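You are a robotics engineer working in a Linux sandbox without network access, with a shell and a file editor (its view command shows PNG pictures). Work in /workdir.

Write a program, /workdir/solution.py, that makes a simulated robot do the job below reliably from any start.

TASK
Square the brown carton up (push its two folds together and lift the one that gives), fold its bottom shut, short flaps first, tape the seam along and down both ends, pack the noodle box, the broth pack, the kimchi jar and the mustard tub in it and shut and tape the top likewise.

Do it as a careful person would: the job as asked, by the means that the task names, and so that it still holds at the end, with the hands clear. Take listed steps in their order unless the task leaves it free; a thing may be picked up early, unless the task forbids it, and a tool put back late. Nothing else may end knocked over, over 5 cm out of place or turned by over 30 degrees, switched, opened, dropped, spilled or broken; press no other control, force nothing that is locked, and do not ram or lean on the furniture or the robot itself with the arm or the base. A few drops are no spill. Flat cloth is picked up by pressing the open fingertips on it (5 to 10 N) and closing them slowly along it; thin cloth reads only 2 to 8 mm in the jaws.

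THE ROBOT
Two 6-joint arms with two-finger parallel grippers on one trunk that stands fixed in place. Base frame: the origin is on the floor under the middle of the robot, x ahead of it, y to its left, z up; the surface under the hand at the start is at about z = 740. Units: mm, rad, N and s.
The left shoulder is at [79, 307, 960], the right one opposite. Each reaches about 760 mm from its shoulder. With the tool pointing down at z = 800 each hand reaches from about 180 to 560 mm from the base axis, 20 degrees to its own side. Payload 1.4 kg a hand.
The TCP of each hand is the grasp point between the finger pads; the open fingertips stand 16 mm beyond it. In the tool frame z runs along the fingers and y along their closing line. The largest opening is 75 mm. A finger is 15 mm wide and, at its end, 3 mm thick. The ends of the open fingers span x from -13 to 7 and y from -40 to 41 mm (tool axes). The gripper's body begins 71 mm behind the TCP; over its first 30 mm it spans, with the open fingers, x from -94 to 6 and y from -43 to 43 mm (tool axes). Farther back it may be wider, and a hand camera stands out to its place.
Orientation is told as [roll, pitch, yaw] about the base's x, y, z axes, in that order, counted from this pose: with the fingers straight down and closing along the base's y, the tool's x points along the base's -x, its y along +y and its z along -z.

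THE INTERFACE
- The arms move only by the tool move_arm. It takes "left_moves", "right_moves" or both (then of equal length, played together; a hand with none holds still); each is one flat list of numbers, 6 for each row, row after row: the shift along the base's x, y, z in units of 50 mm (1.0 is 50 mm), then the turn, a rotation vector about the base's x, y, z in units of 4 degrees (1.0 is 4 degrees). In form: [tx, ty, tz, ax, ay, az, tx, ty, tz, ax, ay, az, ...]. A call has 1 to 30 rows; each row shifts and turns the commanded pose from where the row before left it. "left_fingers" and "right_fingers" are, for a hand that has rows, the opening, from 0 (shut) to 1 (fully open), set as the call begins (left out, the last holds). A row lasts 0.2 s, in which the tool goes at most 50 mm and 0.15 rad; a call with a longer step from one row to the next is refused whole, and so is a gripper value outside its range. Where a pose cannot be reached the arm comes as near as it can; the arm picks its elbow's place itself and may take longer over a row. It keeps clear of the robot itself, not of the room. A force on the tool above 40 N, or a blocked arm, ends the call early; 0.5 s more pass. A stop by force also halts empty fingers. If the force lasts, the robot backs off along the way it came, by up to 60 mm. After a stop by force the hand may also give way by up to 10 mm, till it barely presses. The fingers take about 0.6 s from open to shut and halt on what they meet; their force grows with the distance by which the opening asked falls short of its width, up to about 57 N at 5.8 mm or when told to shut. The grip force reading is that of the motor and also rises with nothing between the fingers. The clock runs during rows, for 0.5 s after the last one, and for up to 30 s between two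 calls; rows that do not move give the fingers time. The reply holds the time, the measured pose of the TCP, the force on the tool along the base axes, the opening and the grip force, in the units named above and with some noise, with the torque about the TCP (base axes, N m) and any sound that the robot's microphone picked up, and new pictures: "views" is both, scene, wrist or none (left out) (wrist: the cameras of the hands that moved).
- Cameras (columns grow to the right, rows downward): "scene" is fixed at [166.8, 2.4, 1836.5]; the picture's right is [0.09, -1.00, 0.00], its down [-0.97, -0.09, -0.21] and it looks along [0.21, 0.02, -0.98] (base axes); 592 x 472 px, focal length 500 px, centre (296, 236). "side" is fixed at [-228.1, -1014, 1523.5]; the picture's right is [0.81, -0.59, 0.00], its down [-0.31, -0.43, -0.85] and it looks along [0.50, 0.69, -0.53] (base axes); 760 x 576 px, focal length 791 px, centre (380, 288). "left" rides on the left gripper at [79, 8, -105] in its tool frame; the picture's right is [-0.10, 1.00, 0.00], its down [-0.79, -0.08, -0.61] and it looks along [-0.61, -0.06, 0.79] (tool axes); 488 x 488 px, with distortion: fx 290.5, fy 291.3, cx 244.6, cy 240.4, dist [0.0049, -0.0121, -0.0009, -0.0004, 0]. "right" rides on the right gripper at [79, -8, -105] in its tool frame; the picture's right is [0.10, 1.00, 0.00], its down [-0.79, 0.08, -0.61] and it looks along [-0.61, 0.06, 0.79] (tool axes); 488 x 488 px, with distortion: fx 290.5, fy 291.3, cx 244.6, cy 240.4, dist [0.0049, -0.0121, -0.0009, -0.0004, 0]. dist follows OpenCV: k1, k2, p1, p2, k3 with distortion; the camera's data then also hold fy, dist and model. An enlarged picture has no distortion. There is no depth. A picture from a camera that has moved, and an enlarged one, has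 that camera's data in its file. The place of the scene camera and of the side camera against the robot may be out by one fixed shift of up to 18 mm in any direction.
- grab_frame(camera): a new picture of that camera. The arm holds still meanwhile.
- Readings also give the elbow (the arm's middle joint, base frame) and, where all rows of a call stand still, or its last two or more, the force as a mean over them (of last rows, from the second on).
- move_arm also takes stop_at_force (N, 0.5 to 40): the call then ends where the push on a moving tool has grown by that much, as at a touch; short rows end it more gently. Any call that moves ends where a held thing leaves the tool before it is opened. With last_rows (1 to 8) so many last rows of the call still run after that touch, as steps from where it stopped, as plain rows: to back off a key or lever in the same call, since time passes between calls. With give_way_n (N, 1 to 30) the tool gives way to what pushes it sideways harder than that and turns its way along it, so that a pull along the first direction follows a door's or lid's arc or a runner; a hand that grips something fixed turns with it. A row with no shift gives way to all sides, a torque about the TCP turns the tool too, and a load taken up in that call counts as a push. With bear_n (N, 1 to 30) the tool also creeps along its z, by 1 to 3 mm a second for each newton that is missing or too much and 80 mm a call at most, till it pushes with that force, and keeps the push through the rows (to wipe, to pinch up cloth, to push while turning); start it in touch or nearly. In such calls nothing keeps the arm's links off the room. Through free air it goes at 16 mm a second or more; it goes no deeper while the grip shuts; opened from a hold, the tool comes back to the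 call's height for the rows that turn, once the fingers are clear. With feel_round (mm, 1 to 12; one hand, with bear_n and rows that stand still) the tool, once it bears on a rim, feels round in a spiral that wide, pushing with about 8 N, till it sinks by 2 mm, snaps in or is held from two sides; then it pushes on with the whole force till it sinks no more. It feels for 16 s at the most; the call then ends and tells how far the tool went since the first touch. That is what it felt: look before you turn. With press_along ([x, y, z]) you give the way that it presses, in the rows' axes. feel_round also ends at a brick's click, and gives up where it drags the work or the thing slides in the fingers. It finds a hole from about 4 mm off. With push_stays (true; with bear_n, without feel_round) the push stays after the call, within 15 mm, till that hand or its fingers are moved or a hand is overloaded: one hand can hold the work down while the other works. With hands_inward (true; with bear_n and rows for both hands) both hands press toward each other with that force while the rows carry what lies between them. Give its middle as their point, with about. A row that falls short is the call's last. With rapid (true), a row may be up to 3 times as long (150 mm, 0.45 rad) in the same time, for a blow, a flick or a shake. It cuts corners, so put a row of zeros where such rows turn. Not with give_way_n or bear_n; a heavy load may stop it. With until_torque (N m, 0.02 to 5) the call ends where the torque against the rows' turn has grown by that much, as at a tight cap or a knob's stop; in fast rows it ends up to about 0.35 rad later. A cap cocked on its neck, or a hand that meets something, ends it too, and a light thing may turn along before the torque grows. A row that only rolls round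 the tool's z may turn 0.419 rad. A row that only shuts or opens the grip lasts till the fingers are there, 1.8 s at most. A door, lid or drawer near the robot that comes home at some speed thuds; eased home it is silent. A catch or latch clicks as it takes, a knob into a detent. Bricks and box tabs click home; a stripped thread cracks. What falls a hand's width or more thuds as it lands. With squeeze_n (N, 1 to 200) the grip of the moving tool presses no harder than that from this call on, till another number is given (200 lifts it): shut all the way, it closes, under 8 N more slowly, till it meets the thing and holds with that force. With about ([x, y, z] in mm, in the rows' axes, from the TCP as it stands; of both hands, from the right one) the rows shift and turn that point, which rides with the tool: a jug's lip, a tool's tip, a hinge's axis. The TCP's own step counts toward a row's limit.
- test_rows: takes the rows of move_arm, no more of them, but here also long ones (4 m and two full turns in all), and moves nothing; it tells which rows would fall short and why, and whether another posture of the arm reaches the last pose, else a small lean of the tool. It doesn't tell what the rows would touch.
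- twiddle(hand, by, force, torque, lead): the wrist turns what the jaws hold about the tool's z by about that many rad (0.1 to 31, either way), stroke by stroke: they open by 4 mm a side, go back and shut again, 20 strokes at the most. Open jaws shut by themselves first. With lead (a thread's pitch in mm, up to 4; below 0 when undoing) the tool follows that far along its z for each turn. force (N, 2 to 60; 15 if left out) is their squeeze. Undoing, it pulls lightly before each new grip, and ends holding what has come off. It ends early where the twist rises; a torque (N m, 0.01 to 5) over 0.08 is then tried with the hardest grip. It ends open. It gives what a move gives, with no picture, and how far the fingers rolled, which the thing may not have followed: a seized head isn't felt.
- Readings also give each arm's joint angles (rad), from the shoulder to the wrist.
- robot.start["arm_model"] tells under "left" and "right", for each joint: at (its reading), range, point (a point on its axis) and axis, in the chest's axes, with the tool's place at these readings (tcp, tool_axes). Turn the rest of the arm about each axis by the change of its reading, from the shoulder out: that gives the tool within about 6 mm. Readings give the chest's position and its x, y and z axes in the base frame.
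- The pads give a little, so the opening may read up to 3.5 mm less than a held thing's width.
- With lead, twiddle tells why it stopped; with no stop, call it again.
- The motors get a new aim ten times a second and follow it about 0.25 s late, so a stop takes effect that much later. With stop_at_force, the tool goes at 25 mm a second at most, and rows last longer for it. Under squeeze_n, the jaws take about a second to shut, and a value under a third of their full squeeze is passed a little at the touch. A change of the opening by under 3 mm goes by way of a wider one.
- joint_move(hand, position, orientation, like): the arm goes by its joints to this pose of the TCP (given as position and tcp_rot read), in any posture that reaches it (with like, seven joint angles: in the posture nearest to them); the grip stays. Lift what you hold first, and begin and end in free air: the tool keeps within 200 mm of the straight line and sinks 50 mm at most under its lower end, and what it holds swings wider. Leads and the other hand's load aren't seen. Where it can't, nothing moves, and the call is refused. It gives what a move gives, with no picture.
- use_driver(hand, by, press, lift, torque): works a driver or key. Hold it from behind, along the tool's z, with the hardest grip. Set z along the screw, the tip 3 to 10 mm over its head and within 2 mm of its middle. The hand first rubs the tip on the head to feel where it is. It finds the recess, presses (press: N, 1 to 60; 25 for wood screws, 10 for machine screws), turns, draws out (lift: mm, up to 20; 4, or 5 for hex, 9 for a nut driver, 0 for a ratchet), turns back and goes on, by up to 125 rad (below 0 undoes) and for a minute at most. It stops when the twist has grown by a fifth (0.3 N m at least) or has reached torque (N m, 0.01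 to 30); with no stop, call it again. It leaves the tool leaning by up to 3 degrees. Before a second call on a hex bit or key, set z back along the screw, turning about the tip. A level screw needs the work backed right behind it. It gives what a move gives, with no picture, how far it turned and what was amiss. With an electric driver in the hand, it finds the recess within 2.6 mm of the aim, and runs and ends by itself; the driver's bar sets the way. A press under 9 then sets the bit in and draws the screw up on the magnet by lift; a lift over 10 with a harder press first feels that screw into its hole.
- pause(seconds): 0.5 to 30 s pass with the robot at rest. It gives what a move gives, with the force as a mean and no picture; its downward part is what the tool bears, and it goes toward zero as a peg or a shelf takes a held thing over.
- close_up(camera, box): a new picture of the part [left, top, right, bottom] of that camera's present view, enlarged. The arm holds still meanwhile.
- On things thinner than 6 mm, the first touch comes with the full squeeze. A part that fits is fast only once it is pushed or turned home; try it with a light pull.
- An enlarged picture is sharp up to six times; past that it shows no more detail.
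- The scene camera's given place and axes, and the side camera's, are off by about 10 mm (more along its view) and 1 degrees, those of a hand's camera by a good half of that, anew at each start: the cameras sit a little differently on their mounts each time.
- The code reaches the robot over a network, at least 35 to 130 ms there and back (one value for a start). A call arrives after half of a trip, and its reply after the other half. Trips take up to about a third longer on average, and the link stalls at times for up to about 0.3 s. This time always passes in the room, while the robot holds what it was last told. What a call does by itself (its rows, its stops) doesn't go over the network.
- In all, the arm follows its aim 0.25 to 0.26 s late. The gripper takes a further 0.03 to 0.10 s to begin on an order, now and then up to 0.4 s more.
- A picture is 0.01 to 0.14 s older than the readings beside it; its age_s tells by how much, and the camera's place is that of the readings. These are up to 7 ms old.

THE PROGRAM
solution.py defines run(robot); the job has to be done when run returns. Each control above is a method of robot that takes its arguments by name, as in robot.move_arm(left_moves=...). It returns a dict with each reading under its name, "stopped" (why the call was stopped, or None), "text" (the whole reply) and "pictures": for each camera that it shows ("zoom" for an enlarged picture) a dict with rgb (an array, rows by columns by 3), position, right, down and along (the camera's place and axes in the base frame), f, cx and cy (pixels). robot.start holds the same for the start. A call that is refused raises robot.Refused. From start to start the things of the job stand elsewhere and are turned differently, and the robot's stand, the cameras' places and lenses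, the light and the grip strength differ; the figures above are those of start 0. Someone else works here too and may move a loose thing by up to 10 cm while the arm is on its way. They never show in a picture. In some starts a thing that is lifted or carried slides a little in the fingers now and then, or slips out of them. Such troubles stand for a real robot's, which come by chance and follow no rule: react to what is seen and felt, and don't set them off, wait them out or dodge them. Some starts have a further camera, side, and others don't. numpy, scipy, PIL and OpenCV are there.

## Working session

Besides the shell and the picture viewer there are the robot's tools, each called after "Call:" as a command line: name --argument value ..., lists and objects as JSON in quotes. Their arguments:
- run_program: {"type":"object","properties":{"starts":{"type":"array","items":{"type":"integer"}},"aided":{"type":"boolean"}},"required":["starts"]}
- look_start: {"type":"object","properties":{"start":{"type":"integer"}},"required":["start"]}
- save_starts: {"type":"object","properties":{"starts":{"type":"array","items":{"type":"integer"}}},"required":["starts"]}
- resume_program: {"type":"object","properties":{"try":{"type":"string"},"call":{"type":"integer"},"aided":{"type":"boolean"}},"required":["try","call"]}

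Start 0 reads:
t: 0.0
left_position: [296.3, 403.9, 965.5]
left_tcp_rot: [0.01, 0.003, 0.002]
left_force: [0.2, -0.1, 0.8]
left_torque: [0.0, -0.03, 0.01]
left_grip_width: 74.9
left_grasp_force: 0.1
left_joint angles: [-0.349, 0.103, 0.0, 1.775, 1.264, 1.581, -0.347]
left_elbow: [104.1, 316.1, 1222.8]
right_position: [361.5, -287.9, 967.9]
right_tcp_rot: [0.005, -0.003, 0.001]
right_force: [-0.4, -0.4, -1.1]
right_torque: [-0.01, 0.0, 0.03]
right_grip_width: 74.9
right_grasp_force: 0.0
right_joint angles: [0.033, 0.279, 0.0, 1.553, 1.306, 1.567, 0.031]
right_elbow: [152.8, -296.7, 1214.1]
chest position: [0.1, -0.2, 959.9]
chest axes: [[1.0, 0.0, 0.0], [0.0, 1.0, 0.0], [0.0, 0.0, 1.0]]
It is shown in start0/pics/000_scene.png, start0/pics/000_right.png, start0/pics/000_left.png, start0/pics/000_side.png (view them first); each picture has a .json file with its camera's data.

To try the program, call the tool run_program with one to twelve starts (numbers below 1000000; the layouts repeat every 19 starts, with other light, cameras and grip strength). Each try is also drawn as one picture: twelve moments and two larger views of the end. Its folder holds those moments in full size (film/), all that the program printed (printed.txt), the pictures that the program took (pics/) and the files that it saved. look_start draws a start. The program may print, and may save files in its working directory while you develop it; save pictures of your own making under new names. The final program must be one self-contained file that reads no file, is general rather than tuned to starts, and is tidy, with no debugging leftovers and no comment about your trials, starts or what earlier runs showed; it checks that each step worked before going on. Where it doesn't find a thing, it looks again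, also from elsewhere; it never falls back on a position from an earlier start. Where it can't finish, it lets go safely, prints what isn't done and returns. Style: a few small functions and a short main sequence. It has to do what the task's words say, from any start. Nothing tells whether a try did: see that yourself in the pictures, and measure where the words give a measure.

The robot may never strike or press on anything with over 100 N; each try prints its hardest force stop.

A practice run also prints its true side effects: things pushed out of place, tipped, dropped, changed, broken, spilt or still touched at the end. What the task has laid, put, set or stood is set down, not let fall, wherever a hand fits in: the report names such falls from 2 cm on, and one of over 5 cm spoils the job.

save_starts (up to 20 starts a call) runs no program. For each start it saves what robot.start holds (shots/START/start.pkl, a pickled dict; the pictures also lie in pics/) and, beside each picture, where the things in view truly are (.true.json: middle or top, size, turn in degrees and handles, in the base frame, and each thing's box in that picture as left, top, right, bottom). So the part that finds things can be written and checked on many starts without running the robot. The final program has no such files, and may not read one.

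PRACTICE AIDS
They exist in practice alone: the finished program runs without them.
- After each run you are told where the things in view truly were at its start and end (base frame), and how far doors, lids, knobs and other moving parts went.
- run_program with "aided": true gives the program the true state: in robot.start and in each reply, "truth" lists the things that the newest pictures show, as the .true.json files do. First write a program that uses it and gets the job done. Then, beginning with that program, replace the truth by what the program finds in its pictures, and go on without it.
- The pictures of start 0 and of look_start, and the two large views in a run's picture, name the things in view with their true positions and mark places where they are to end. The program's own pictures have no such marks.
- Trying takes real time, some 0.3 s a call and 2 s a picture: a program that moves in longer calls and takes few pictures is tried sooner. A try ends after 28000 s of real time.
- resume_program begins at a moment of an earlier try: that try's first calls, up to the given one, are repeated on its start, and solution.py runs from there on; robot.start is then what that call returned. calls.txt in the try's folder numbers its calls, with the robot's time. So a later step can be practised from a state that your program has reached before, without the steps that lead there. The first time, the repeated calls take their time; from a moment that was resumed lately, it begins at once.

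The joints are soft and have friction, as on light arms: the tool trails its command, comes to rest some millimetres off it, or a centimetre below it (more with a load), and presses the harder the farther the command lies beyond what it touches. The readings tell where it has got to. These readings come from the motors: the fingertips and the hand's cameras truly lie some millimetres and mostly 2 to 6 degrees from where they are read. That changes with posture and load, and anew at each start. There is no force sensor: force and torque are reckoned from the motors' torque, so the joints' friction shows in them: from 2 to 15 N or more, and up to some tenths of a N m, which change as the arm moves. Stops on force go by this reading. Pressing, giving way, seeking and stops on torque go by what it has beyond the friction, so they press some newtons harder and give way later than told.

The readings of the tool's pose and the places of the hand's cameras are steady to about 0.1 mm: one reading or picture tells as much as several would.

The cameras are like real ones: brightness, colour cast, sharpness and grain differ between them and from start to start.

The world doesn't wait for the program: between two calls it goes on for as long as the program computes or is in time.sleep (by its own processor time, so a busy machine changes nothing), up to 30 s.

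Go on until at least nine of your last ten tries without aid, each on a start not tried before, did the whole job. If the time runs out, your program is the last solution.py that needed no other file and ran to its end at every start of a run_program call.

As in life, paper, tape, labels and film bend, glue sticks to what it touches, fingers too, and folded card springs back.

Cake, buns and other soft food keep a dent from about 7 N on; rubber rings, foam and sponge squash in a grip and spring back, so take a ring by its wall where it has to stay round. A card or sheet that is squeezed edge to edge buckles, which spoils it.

```bash
cd /workdir; ls -laR . | head -50; cat start0/pics/*.json; nproc; free -g; python3 -V; pip list 2>/dev/null
```

```text
.:
total 16
drwxr-xr-x  4 agent agent 4096 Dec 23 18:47 .
drwxr-xr-x 22 root  root  4096 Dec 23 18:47 ..
drwxr-xr-x  2 agent agent 4096 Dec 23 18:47 pics
drwxr-xr-x  3 agent agent 4096 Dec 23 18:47 start0

./pics:
total 8
drwxr-xr-x 2 agent agent 4096 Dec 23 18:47 .
drwxr-xr-x 4 agent agent 4096 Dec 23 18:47 ..

./start0:
total 12
drwxr-xr-x 3 agent agent 4096 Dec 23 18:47 .
drwxr-xr-x 4 agent agent 4096 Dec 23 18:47 ..
drwxr-xr-x 2 agent agent 4096 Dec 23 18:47 pics

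./start0/pics:
total 1776
drwxr-xr-x 2 agent agent   4096 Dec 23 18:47 .
drwxr-xr-x 3 agent agent   4096 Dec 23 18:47 ..
-rw-r--r-- 1 agent agent    277 Jan  1  1970 000_left.json
-rw-r--r-- 1 agent agent 314873 Jan  1  1970 000_left.png
-rw-r--r-- 1 agent agent    277 Jan  1  1970 000_right.json
-rw-r--r-- 1 agent agent 364923 Jan  1  1970 000_right.png
-rw-r--r-- 1 agent agent    194 Jan  1  1970 000_scene.json
-rw-r--r-- 1 agent agent 436144 Jan  1  1970 000_scene.png
-rw-r--r-- 1 agent agent    199 Jan  1  1970 000_side.json
-rw-r--r-- 1 agent agent 670315 Jan  1  1970 000_side.png
{"position": [217.8, 410.5, 1070.8], "right": [0.0954, 0.9954, 0.0095], "down": [0.7887, -0.0814, 0.6094], "along": [0.6075, -0.0505, -0.7928], "f": 290.5, "cx": 244.6, "cy": 240.4, "fy": 291.3, "dist": [0.0049, -0.0121, -0.0009, -0.0004, 0], "model": "radial", "age_s": 0.046}{"position": [282.4, -295.2, 1072.6], "right": [-0.0983, 0.9951, 0.0045], "down": [0.7851, 0.0748, 0.6148], "along": [0.6115, 0.0639, -0.7887], "f": 290.5, "cx": 244.6, "cy": 240.4, "fy": 291.3, "dist": [0.0049, -0.0121, -0.0009, -0.0004, 0], "model": "radial", "age_s": 0.027}{"position": [166.8, 2.4, 1836.5], "right": [0.0909, -0.9959, 0.0], "down": [-0.9743, -0.0889, -0.2072], "along": [0.2063, 0.0188, -0.9783], "f": 500.4, "cx": 296.0, "cy": 236.0, "age_s": 0.052}{"position": [-228.1, -1014.0, 1523.5], "right": [0.8109, -0.5852, 0.0], "down": [-0.3082, -0.4271, -0.8501], "along": [0.4975, 0.6893, -0.5267], "f": 791.3, "cx": 380.0, "cy": 288.0, "age_s": 0.077}2
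               total        used        free      shared  buff/cache   available
Mem:               3           0           3           0           0           3
Swap:              0           0           0
Python 3.13.15
```

View /workdir/start0/pics/000_scene.png

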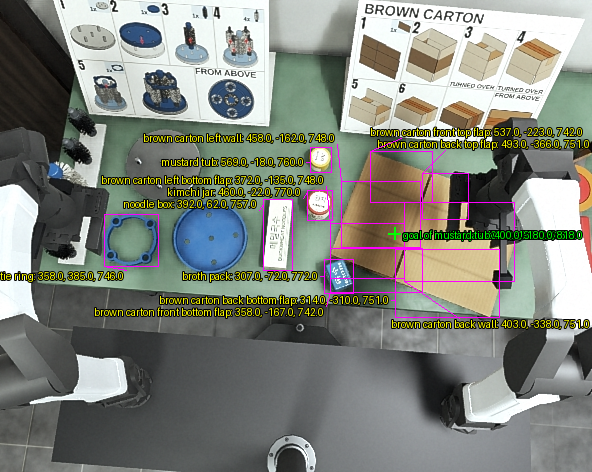

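View /workdir/start0/pics/000_side.png

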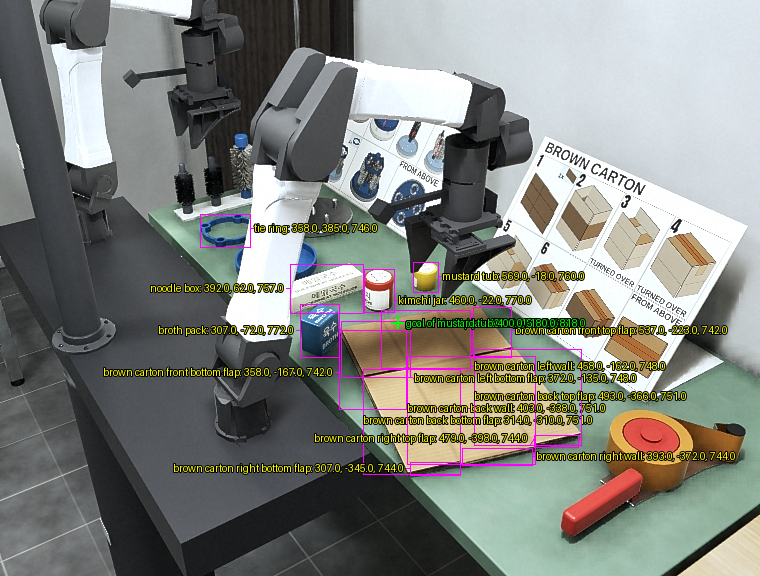

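View /workdir/start0/pics/000_left.png

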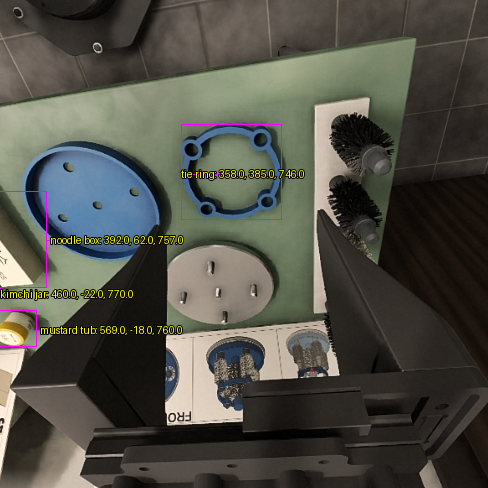

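View /workdir/start0/pics/000_right.png

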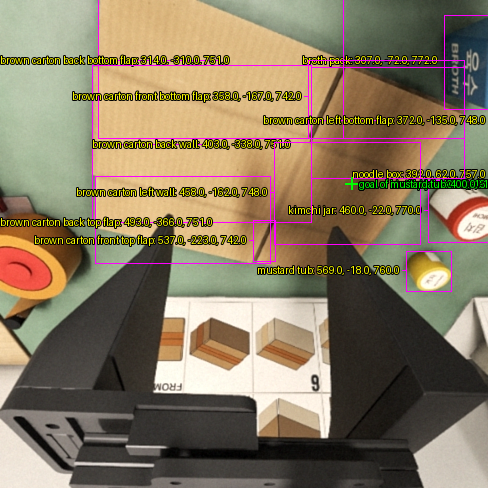

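Call:
save_starts --starts '[0,1,2,3,4,5,6,7,8,9,10,11,12,13,14,15,16,17,18]'

```text
shots/0: start.pkl, pics/000_scene.true.json, pics/000_right.true.json, pics/000_left.true.json, pics/000_side.true.json
shots/1: start.pkl, pics/000_scene.true.json, pics/000_right.true.json, pics/000_left.true.json, pics/000_side.true.json
shots/2: start.pkl, pics/000_scene.true.json, pics/000_right.true.json, pics/000_left.true.json, pics/000_side.true.json
shots/3: start.pkl, pics/000_scene.true.json, pics/000_right.true.json, pics/000_left.true.json, pics/000_side.true.json
shots/4: start.pkl, pics/000_scene.true.json, pics/000_right.true.json, pics/000_left.true.json, pics/000_side.true.json
shots/5: start.pkl, pics/000_scene.true.json, pics/000_right.true.json, pics/000_left.true.json, pics/000_side.true.json
shots/6: start.pkl, pics/000_scene.true.json, pics/000_right.true.json, pics/000_left.true.json, pics/000_side.true.json
shots/7: start.pkl, pics/000_scene.true.json, pics/000_right.true.json, pics/000_left.true.json, pics/000_side.true.json
shots/8: start.pkl, pics/000_scene.true.json, pics/000_right.true.json, pics/000_left.true.json, pics/000_side.true.json
shots/9: start.pkl, pics/000_scene.true.json, pics/000_right.true.json, pics/000_left.true.json, pics/000_side.true.json
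shots/10: start.pkl, pics/000_scene.true.json, pics/000_right.true.json, pics/000_left.true.json, pics/000_side.true.json
shots/11: start.pkl, pics/000_scene.true.json, pics/000_right.true.json, pics/000_left.true.json, pics/000_side.true.json
shots/12: start.pkl, pics/000_scene.true.json, pics/000_right.true.json, pics/000_left.true.json, pics/000_side.true.json
shots/13: start.pkl, pics/000_scene.true.json, pics/000_right.true.json, pics/000_left.true.json, pics/000_side.true.json
shots/14: start.pkl, pics/000_scene.true.json, pics/000_right.true.json, pics/000_left.true.json, pics/000_side.true.json
shots/15: start.pkl, pics/000_scene.true.json, pics/000_right.true.json, pics/000_left.true.json, pics/000_side.true.json
shots/16: start.pkl, pics/000_scene.true.json, pics/000_right.true.json, pics/000_left.true.json, pics/000_side.true.json
shots/17: start.pkl, pics/000_scene.true.json, pics/000_right.true.json, pics/000_left.true.json, pics/000_side.true.json
shots/18: start.pkl, pics/000_scene.true.json, pics/000_right.true.json, pics/000_left.true.json, pics/000_side.true.json
```

```bash
cd /workdir; ls shots/*/pics | head -40; cat shots/0/pics/000_scene.true.json; python3 -c "
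import pickle
d=pickle.load(open('shots/0/start.pkl','rb'))
for k,v in d.items():
    if k=='pictures':
        for c,p in v.items(): print(c,{kk:(vv.shape if hasattr(vv,'shape') else vv) for kk,vv in p.items()})
    else: print(k,v)
"; python3 -c "import numpy,scipy,cv2,PIL;print(numpy.__version__,scipy.__version__,cv2.__version__,PIL.__version__)"; python3 -c "import matplotlib"; python3 -c "import mujoco"; python3 -c "import sklearn"; python3 -c "import torch"
```

```text
shots/0/pics:
000_left.json
000_left.png
000_left.true.json
000_right.json
000_right.png
000_right.true.json
000_scene.json
000_scene.png
000_scene.true.json
000_side.json
000_side.png
000_side.true.json

shots/1/pics:
000_left.json
000_left.png
000_left.true.json
000_right.json
000_right.png
000_right.true.json
000_scene.json
000_scene.png
000_scene.true.json
000_side.json
000_side.png
000_side.true.json

shots/10/pics:
000_left.json
000_left.png
000_left.true.json
000_right.json
000_right.png
000_right.true.json
000_scene.json
000_scene.png
000_scene.true.json
000_side.json
000_side.png
{"time_s": 0.0, "things": [{"name": "noodle box", "centre": [392.0, 62.0, 757.0], "size": [150.0, 48.0, 34.0], "yaw": -1.0, "tilt": 0, "foot_top_z": [740.0, 774.0], "box": [263, 199, 292, 270]}, {"name": "brown carton inside", "top": [400.0, -180.0, 818.0], "size": [208.0, 138.0], "yaw": -107.0}, {"name": "broth pack", "centre": [307.0, -72.0, 772.0], "size": [56.0, 40.0, 64.0], "yaw": 24.0, "tilt": 0, "foot_top_z": [740.0, 804.0], "box": [324, 259, 353, 293]}, {"name": "kimchi jar", "centre": [460.0, -22.0, 770.0], "size": [54.0, 54.0, 60.0], "yaw": -100.0, "tilt": 0, "foot_top_z": [740.0, 800.0], "box": [307, 190, 332, 220]}, {"name": "mustard tub", "centre": [569.0, -18.0, 760.0], "size": [46.0, 46.0, 40.0], "yaw":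 170.0, "tilt": 0, "foot_top_z": [740.0, 780.0], "box": [310, 147, 331, 172]}, {"name": "brown carton back bottom flap", "centre": [314.0, -310.0, 751.0], "handles": [[275.0, -336.0, 751.0]], "moves": "turns", "axis": [-0.3, -0.96, 0.0], "pivot": [350.0, -322.0, 751.0], "now": 0.0, "shut_open": [90.0, 0.0], "box": [395, 249, 499, 317]}, {"name": "brown carton back wall", "centre": [403.0, -338.0, 751.0], "moves": "turns", "axis": [-0.96, 0.3, 0.0], "pivot": [371.0, -443.0, 749.0], "now": 178.0, "shut_open": [90.0, 0.0], "box": [404, 202, 514, 281]}, {"name": "tie ring", "centre": [358.0, 385.0, 746.0], "size": [131.0, 130.0, 12.0], "yaw": -45.0, "tilt": 0, "foot_top_z": [740.0, 752.0], "box": [104, 214, 158, 266]}, {"name": "brown carton right bottom flap", "centre": [307.0, -345.0, 744.0], "handles": [[286.0, -313.0, 744.0]], "moves": "turns", "axis": [0.3, 0.95, -0.03], "pivot": [343.0, -356.0, 744.0], "now": -0.0, "shut_open": [90.0, 0.0]}, {"name": "brown carton right wall", "centre": [393.0, -372.0, 744.0], "moves": "turns", "axis": [-0.96, 0.3, 0.0], "pivot": [415.0, -300.0, 743.0], "now": 2.0, "shut_open": [90.0, 0.0]}, {"name": "brown carton front bottom flap", "centre": [358.0, -167.0, 742.0], "handles": [[340.0, -124.0, 742.0]], "moves": "turns", "axis": [0.3, 0.96, 0.0], "pivot": [395.0, -179.0, 742.0], "now": 0.0, "shut_open": [90.0, 0.0], "box": [330, 248, 422, 292]}, {"name": "brown carton back top flap", "centre": [493.0, -366.0, 751.0], "handles": [[521.0, -375.0, 751.0]], "moves": "turns", "axis": [0.3, 0.96, 0.0], "pivot": [456.0, -355.0, 751.0], "now": 0.0, "shut_open": [90.0, 0.0], "box": [422, 173, 468, 219]}, {"name": "brown carton left bottom flap", "centre": [372.0, -135.0, 748.0], "handles": [[337.0, -149.0, 749.0]], "moves": "turns", "axis": [-0.3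, -0.95, 0.03], "pivot": [409.0, -146.0, 748.0], "now": 0.0, "shut_open": [90.0, 0.0], "box": [330, 223, 404, 278]}, {"name": "brown carton left wall", "centre": [458.0, -162.0, 748.0], "moves": "turns", "axis": [-0.96, 0.3, 0.0], "pivot": [436.0, -233.0, 749.0], "now": 2.0, "shut_open": [90.0, 0.0], "box": [341, 181, 420, 247]}, {"name": "brown carton right top flap", "centre": [479.0, -398.0, 744.0], "handles": [[507.0, -407.0, 744.0]], "moves": "turns", "axis": [-0.3, -0.95, 0.03], "pivot": [442.0, -387.0, 744.0], "now": -0.0, "shut_open": [90.0, 0.0]}, {"name": "brown carton front top flap", "centre": [537.0, -223.0, 742.0], "handles": [[566.0, -232.0, 742.0]], "moves": "turns", "axis": [-0.3, -0.96, 0.0], "pivot": [501.0, -212.0, 742.0], "now": 0.0, "shut_open": [90.0, 0.0], "box": [370, 151, 432, 202]}]}stopped None
text t: 0.0
left_position: [296.3, 403.9, 965.5]
left_tcp_rot: [0.01, 0.003, 0.002]
left_force: [0.2, -0.1, 0.8]
left_torque: [0.0, -0.03, 0.01]
left_grip_width: 74.9
left_grasp_force: 0.1
left_joint angles: [-0.349, 0.103, 0.0, 1.775, 1.264, 1.581, -0.347]
left_elbow: [104.1, 316.1, 1222.8]
right_position: [361.5, -287.9, 967.9]
right_tcp_rot: [0.005, -0.003, 0.001]
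right_force: [-0.4, -0.4, -1.1]
right_torque: [-0.01, 0.0, 0.03]
right_grip_width: 74.9
right_grasp_force: 0.0
right_joint angles: [0.033, 0.279, 0.0, 1.553, 1.306, 1.567, 0.031]
right_elbow: [152.8, -296.7, 1214.1]
chest position: [0.1, -0.2, 959.9]
chest axes: [[1.0, 0.0, 0.0], [0.0, 1.0, 0.0], [0.0, 0.0, 1.0]]
t 0.0
left_position [296.3, 403.9, 965.5]
left_tcp_rot [0.01, 0.003, 0.002]
left_force [0.2, -0.1, 0.8]
left_torque [0.0, -0.03, 0.01]
left_grip_width 74.9
left_grasp_force 0.1
left_joint angles [-0.349, 0.103, 0.0, 1.775, 1.264, 1.581, -0.347]
left_elbow [104.1, 316.1, 1222.8]
right_position [361.5, -287.9, 967.9]
right_tcp_rot [0.005, -0.003, 0.001]
right_force [-0.4, -0.4, -1.1]
right_torque [-0.01, 0.0, 0.03]
right_grip_width 74.9
right_grasp_force 0.0
right_joint angles [0.033, 0.279, 0.0, 1.553, 1.306, 1.567, 0.031]
right_elbow [152.8, -296.7, 1214.1]
chest position [0.1, -0.2, 959.9]
chest axes [[1.0, 0.0, 0.0], [0.0, 1.0, 0.0], [0.0, 0.0, 1.0]]
scene {'position': (3,), 'right': (3,), 'down': (3,), 'along': (3,), 'f': 500.4, 'cx': 296.0, 'cy': 236.0, 'age_s': 0.052, 'rgb': (472, 592, 3)}
right {'position': (3,), 'right': (3,), 'down': (3,), 'along': (3,), 'f': 290.5, 'cx': 244.6, 'cy': 240.4, 'fy': 291.3, 'dist': (5,), 'model': 'radial', 'age_s': 0.027, 'rgb': (488, 488, 3)}
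left {'position': (3,), 'right': (3,), 'down': (3,), 'along': (3,), 'f': 290.5, 'cx': 244.6, 'cy': 240.4, 'fy': 291.3, 'dist': (5,), 'model': 'radial', 'age_s': 0.046, 'rgb': (488, 488, 3)}
side {'position': (3,), 'right': (3,), 'down': (3,), 'along': (3,), 'f': 791.3, 'cx': 380.0, 'cy': 288.0, 'age_s': 0.077, 'rgb': (576, 760, 3)}
arm_model {'left': {'at': [-0.34941, 0.1028, 0.0, 1.77535, 1.26292, 1.58092, -0.34715], 'range': [[-2.58309, 3.01942], [-1.53589, 2.05949], [0.0, 0.0], [0.03491, 3.05433], [-1.53589, 1.53589], [0.03491, 3.10669], [-2.05949, 2.05949]], 'point': [[60.0, 300.0, -40.9], [78.8, 306.8, 0.0], [78.8, 306.8, 0.0], [104.2, 316.1, 262.6], [340.7, 402.2, 245.7], [377.9, 415.8, 171.7], [340.6, 402.6, 136.4]], 'axis': [[0.0, 0.0, -1.0], [-0.3423, 0.9396, 0.0], [0.0, 0.0, 0.0], [-0.3423, 0.9396, 0.0], [-0.3423, 0.9396, 0.0], [0.9396, 0.3423, 0.0005], [0.003, -0.0097, 1.0]], 'slides': [False, False, False, False, False, False, False], 'tcp': [296.3, 403.8, 5.5], 'tool_axes': [[-1.0, -0.0021, 0.0029], [-0.0021, 1.0, 0.0097], [-0.003, 0.0097, -1.0]]}, 'right': {'at': [0.03299, 0.27943, 0.0, 1.55369, 1.30551, 1.56643, 0.03194], 'range': [[-2.58309, 3.01942], [-1.53589, 2.05949], [0.0, 0.0], [0.03491, 3.05433], [-1.53589, 1.53589], [0.03491, 3.10669], [-2.05949, 2.05949]], 'point': [[60.0, -300.0, -40.9], [80.0, -299.3, 0.0], [80.0, -299.3, 0.0], [152.8, -296.9, 253.8], [404.8, -288.6, 248.2], [444.5, -287.3, 174.3], [405.1, -288.5, 138.9]], 'axis': [[0.0, 0.0, 1.0], [-0.033, 0.9995, 0.0], [0.0, 0.0, 0.0], [-0.033, 0.9995, 0.0], [-0.033, 0.9995, 0.0], [-0.9995, -0.033, -0.003], [0.0028, 0.0044, -1.0]], 'slides': [False, False, False, False, False, False, False], 'tcp': [361.5, -287.9, 7.8], 'tool_axes': [[-1.0, -0.0011, -0.0028], [-0.0011, 1.0, 0.0044], [0.0028,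 0.0044, -1.0]]}}
2.3.5 1.16.1 4.12.0 12.3.0Traceback (most recent call last):
  File "<string>", line 1, in <module>
    import matplotlib
ModuleNotFoundError: No module named 'matplotlib'
Traceback (most recent call last):
  File "<string>", line 1, in <module>
    import sklearn
ModuleNotFoundError: No module named 'sklearn'
Traceback (most recent call last):
  File "<string>", line 1, in <module>
    import torch
ModuleNotFoundError: No module named 'torch'
```

```bash
cd /workdir; mkdir -p tools view; cat > tools/m.py <<'E'
import pickle, numpy as np, cv2
ims=[]
for s in range(19):
    d=pickle.load(open(f'shots/{s}/start.pkl','rb'))
    im=d['pictures']['scene']['rgb'].copy()
    cv2.putText(im,str(s)+(' side' if 'side' in d['pictures'] else ''),(10,440),0,1,(255,0,0),2)
    ims.append(im)
    print(s,list(d['pictures']),im.shape,d['left_position'],d['right_position'],d['pictures']['scene']['position'],d['pictures']['scene']['f'], d['chest position'])
H=max(i.shape[0] for i in ims);W=max(i.shape[1] for i in ims)
def pad(i):
    o=np.zeros((H,W,3),np.uint8);o[:i.shape[0],:i.shape[1]]=i;return o
ims=[pad(i) for i in ims]+[np.zeros((H,W,3),np.uint8)]*5
for k in range(4):
    a=np.vstack([np.hstack(ims[k*6+r*3:k*6+r*3+3]) for r in range(2)])
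    cv2.imwrite(f'view/m{k}.png',a[...,::-1])
E
python3 tools/m.py
```

```text
0 ['scene', 'right', 'left', 'side'] (472, 592, 3) [296.3, 403.9, 965.5] [361.5, -287.9, 967.9] [ 166.8    2.4 1836.5] 500.4 [0.1, -0.2, 959.9]
1 ['scene', 'right', 'left', 'side'] (472, 592, 3) [261.1, 461.5, 966.6] [304.4, -139.2, 1011.4] [ 160.5  166.2 1777.9] 514.3 [-0.0, -0.1, 960.0]
2 ['scene', 'right', 'left', 'side'] (472, 592, 3) [304.5, 383.9, 966.4] [274.7, -283.2, 987.9] [  66.3  119.4 1795.5] 595.4 [-0.0, 0.1, 960.0]
3 ['scene', 'right', 'left', 'side'] (472, 592, 3) [291.9, 411.7, 964.7] [334.7, -209.7, 967.7] [ 117.4  178.4 1772.1] 614.9 [0.1, 0.1, 959.9]
4 ['scene', 'right', 'left', 'side'] (472, 592, 3) [285.5, 425.3, 1000.2] [318.6, -232.6, 1004.4] [ 467.5   71.9 1827.5] 533.6 [0.2, 0.0, 959.9]
5 ['scene', 'right', 'left', 'side'] (472, 592, 3) [288.2, 168.0, 993.1] [318.3, -101.0, 967.6] [ 186.5  -83.5 1718.8] 542.2 [-0.2, 0.0, 960.2]
6 ['scene', 'right', 'left', 'side'] (472, 592, 3) [327.5, 218.9, 968.1] [267.5, -59.1, 967.9] [ 651.5  117.8 1682.4] 497.5 [0.1, 0.1, 960.0]
7 ['scene', 'right', 'left', 'side'] (472, 592, 3) [286.0, 425.1, 1003.7] [328.2, -220.0, 988.6] [ 408.    31.6 1846.8] 528.2 [0.2, -0.0, 959.9]
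8 ['scene', 'right', 'left', 'side'] (472, 592, 3) [322.0, 227.6, 967.6] [272.8, -26.5, 967.7] [ 648.9 -341.  1561.5] 474.6 [0.2, 0.1, 959.8]
9 ['scene', 'right', 'left', 'side'] (472, 592, 3) [319.9, 95.9, 967.9] [370.7, -210.0, 967.9] [ 256.7 -173.5 1715.9] 562.8 [-0.2, -0.1, 960.1]
10 ['scene', 'right', 'left', 'side'] (472, 592, 3) [315.8, 106.9, 968.1] [326.9, -222.2, 1004.4] [ 218.8   56.2 1698.1] 471.9 [0.2, -0.1, 960.0]
11 ['scene', 'right', 'left', 'side'] (472, 592, 3) [300.5, 392.9, 964.0] [308.7, -246.0, 967.9] [  70.7  183.  1788.5] 648.4 [0.1, 0.0, 960.0]
12 ['scene', 'right', 'left', 'side'] (472, 592, 3) [282.2, 426.5, 966.1] [349.6, -185.2, 967.6] [ 563.8  -59.8 1837.7] 502.1 [-0.1, 0.1, 960.0]
13 ['scene', 'right', 'left', 'side'] (472, 592, 3) [263.3, 455.5, 1017.9] [349.2, -184.9, 967.8] [ -19.7  326.1 2070.3] 648.4 [0.1, 0.0, 960.0]
14 ['scene', 'right', 'left', 'side'] (472, 592, 3) [250.0, 470.0, 1011.5] [315.9, -108.3, 968.1] [ 132.7  144.7 1770.8] 577.2 [-0.1, 0.1, 960.0]
15 ['scene', 'right', 'left', 'side'] (472, 592, 3) [247.5, 477.1, 967.8] [265.5, -66.4, 998.0] [ -41.9  271.8 2109.7] 648.4 [-0.2, -0.1, 959.9]
16 ['scene', 'right', 'left', 'side'] (472, 592, 3) [296.9, 405.6, 966.7] [334.7, -209.9, 967.9] [  61.2    9.5 1804.5] 511.7 [0.1, 0.0, 960.0]
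17 ['scene', 'right', 'left', 'side'] (472, 592, 3) [322.1, 86.7, 967.8] [321.2, -231.0, 967.4] [ 104.6  -54.5 1722.6] 486.6 [-0.2, -0.1, 960.1]
18 ['scene', 'right', 'left', 'side'] (472, 592, 3) [319.0, 98.0, 967.7] [295.0, -165.1, 1029.4] [ 306.1  -55.1 2080.2] 648.4 [0.1, 0.3, 960.1]
```

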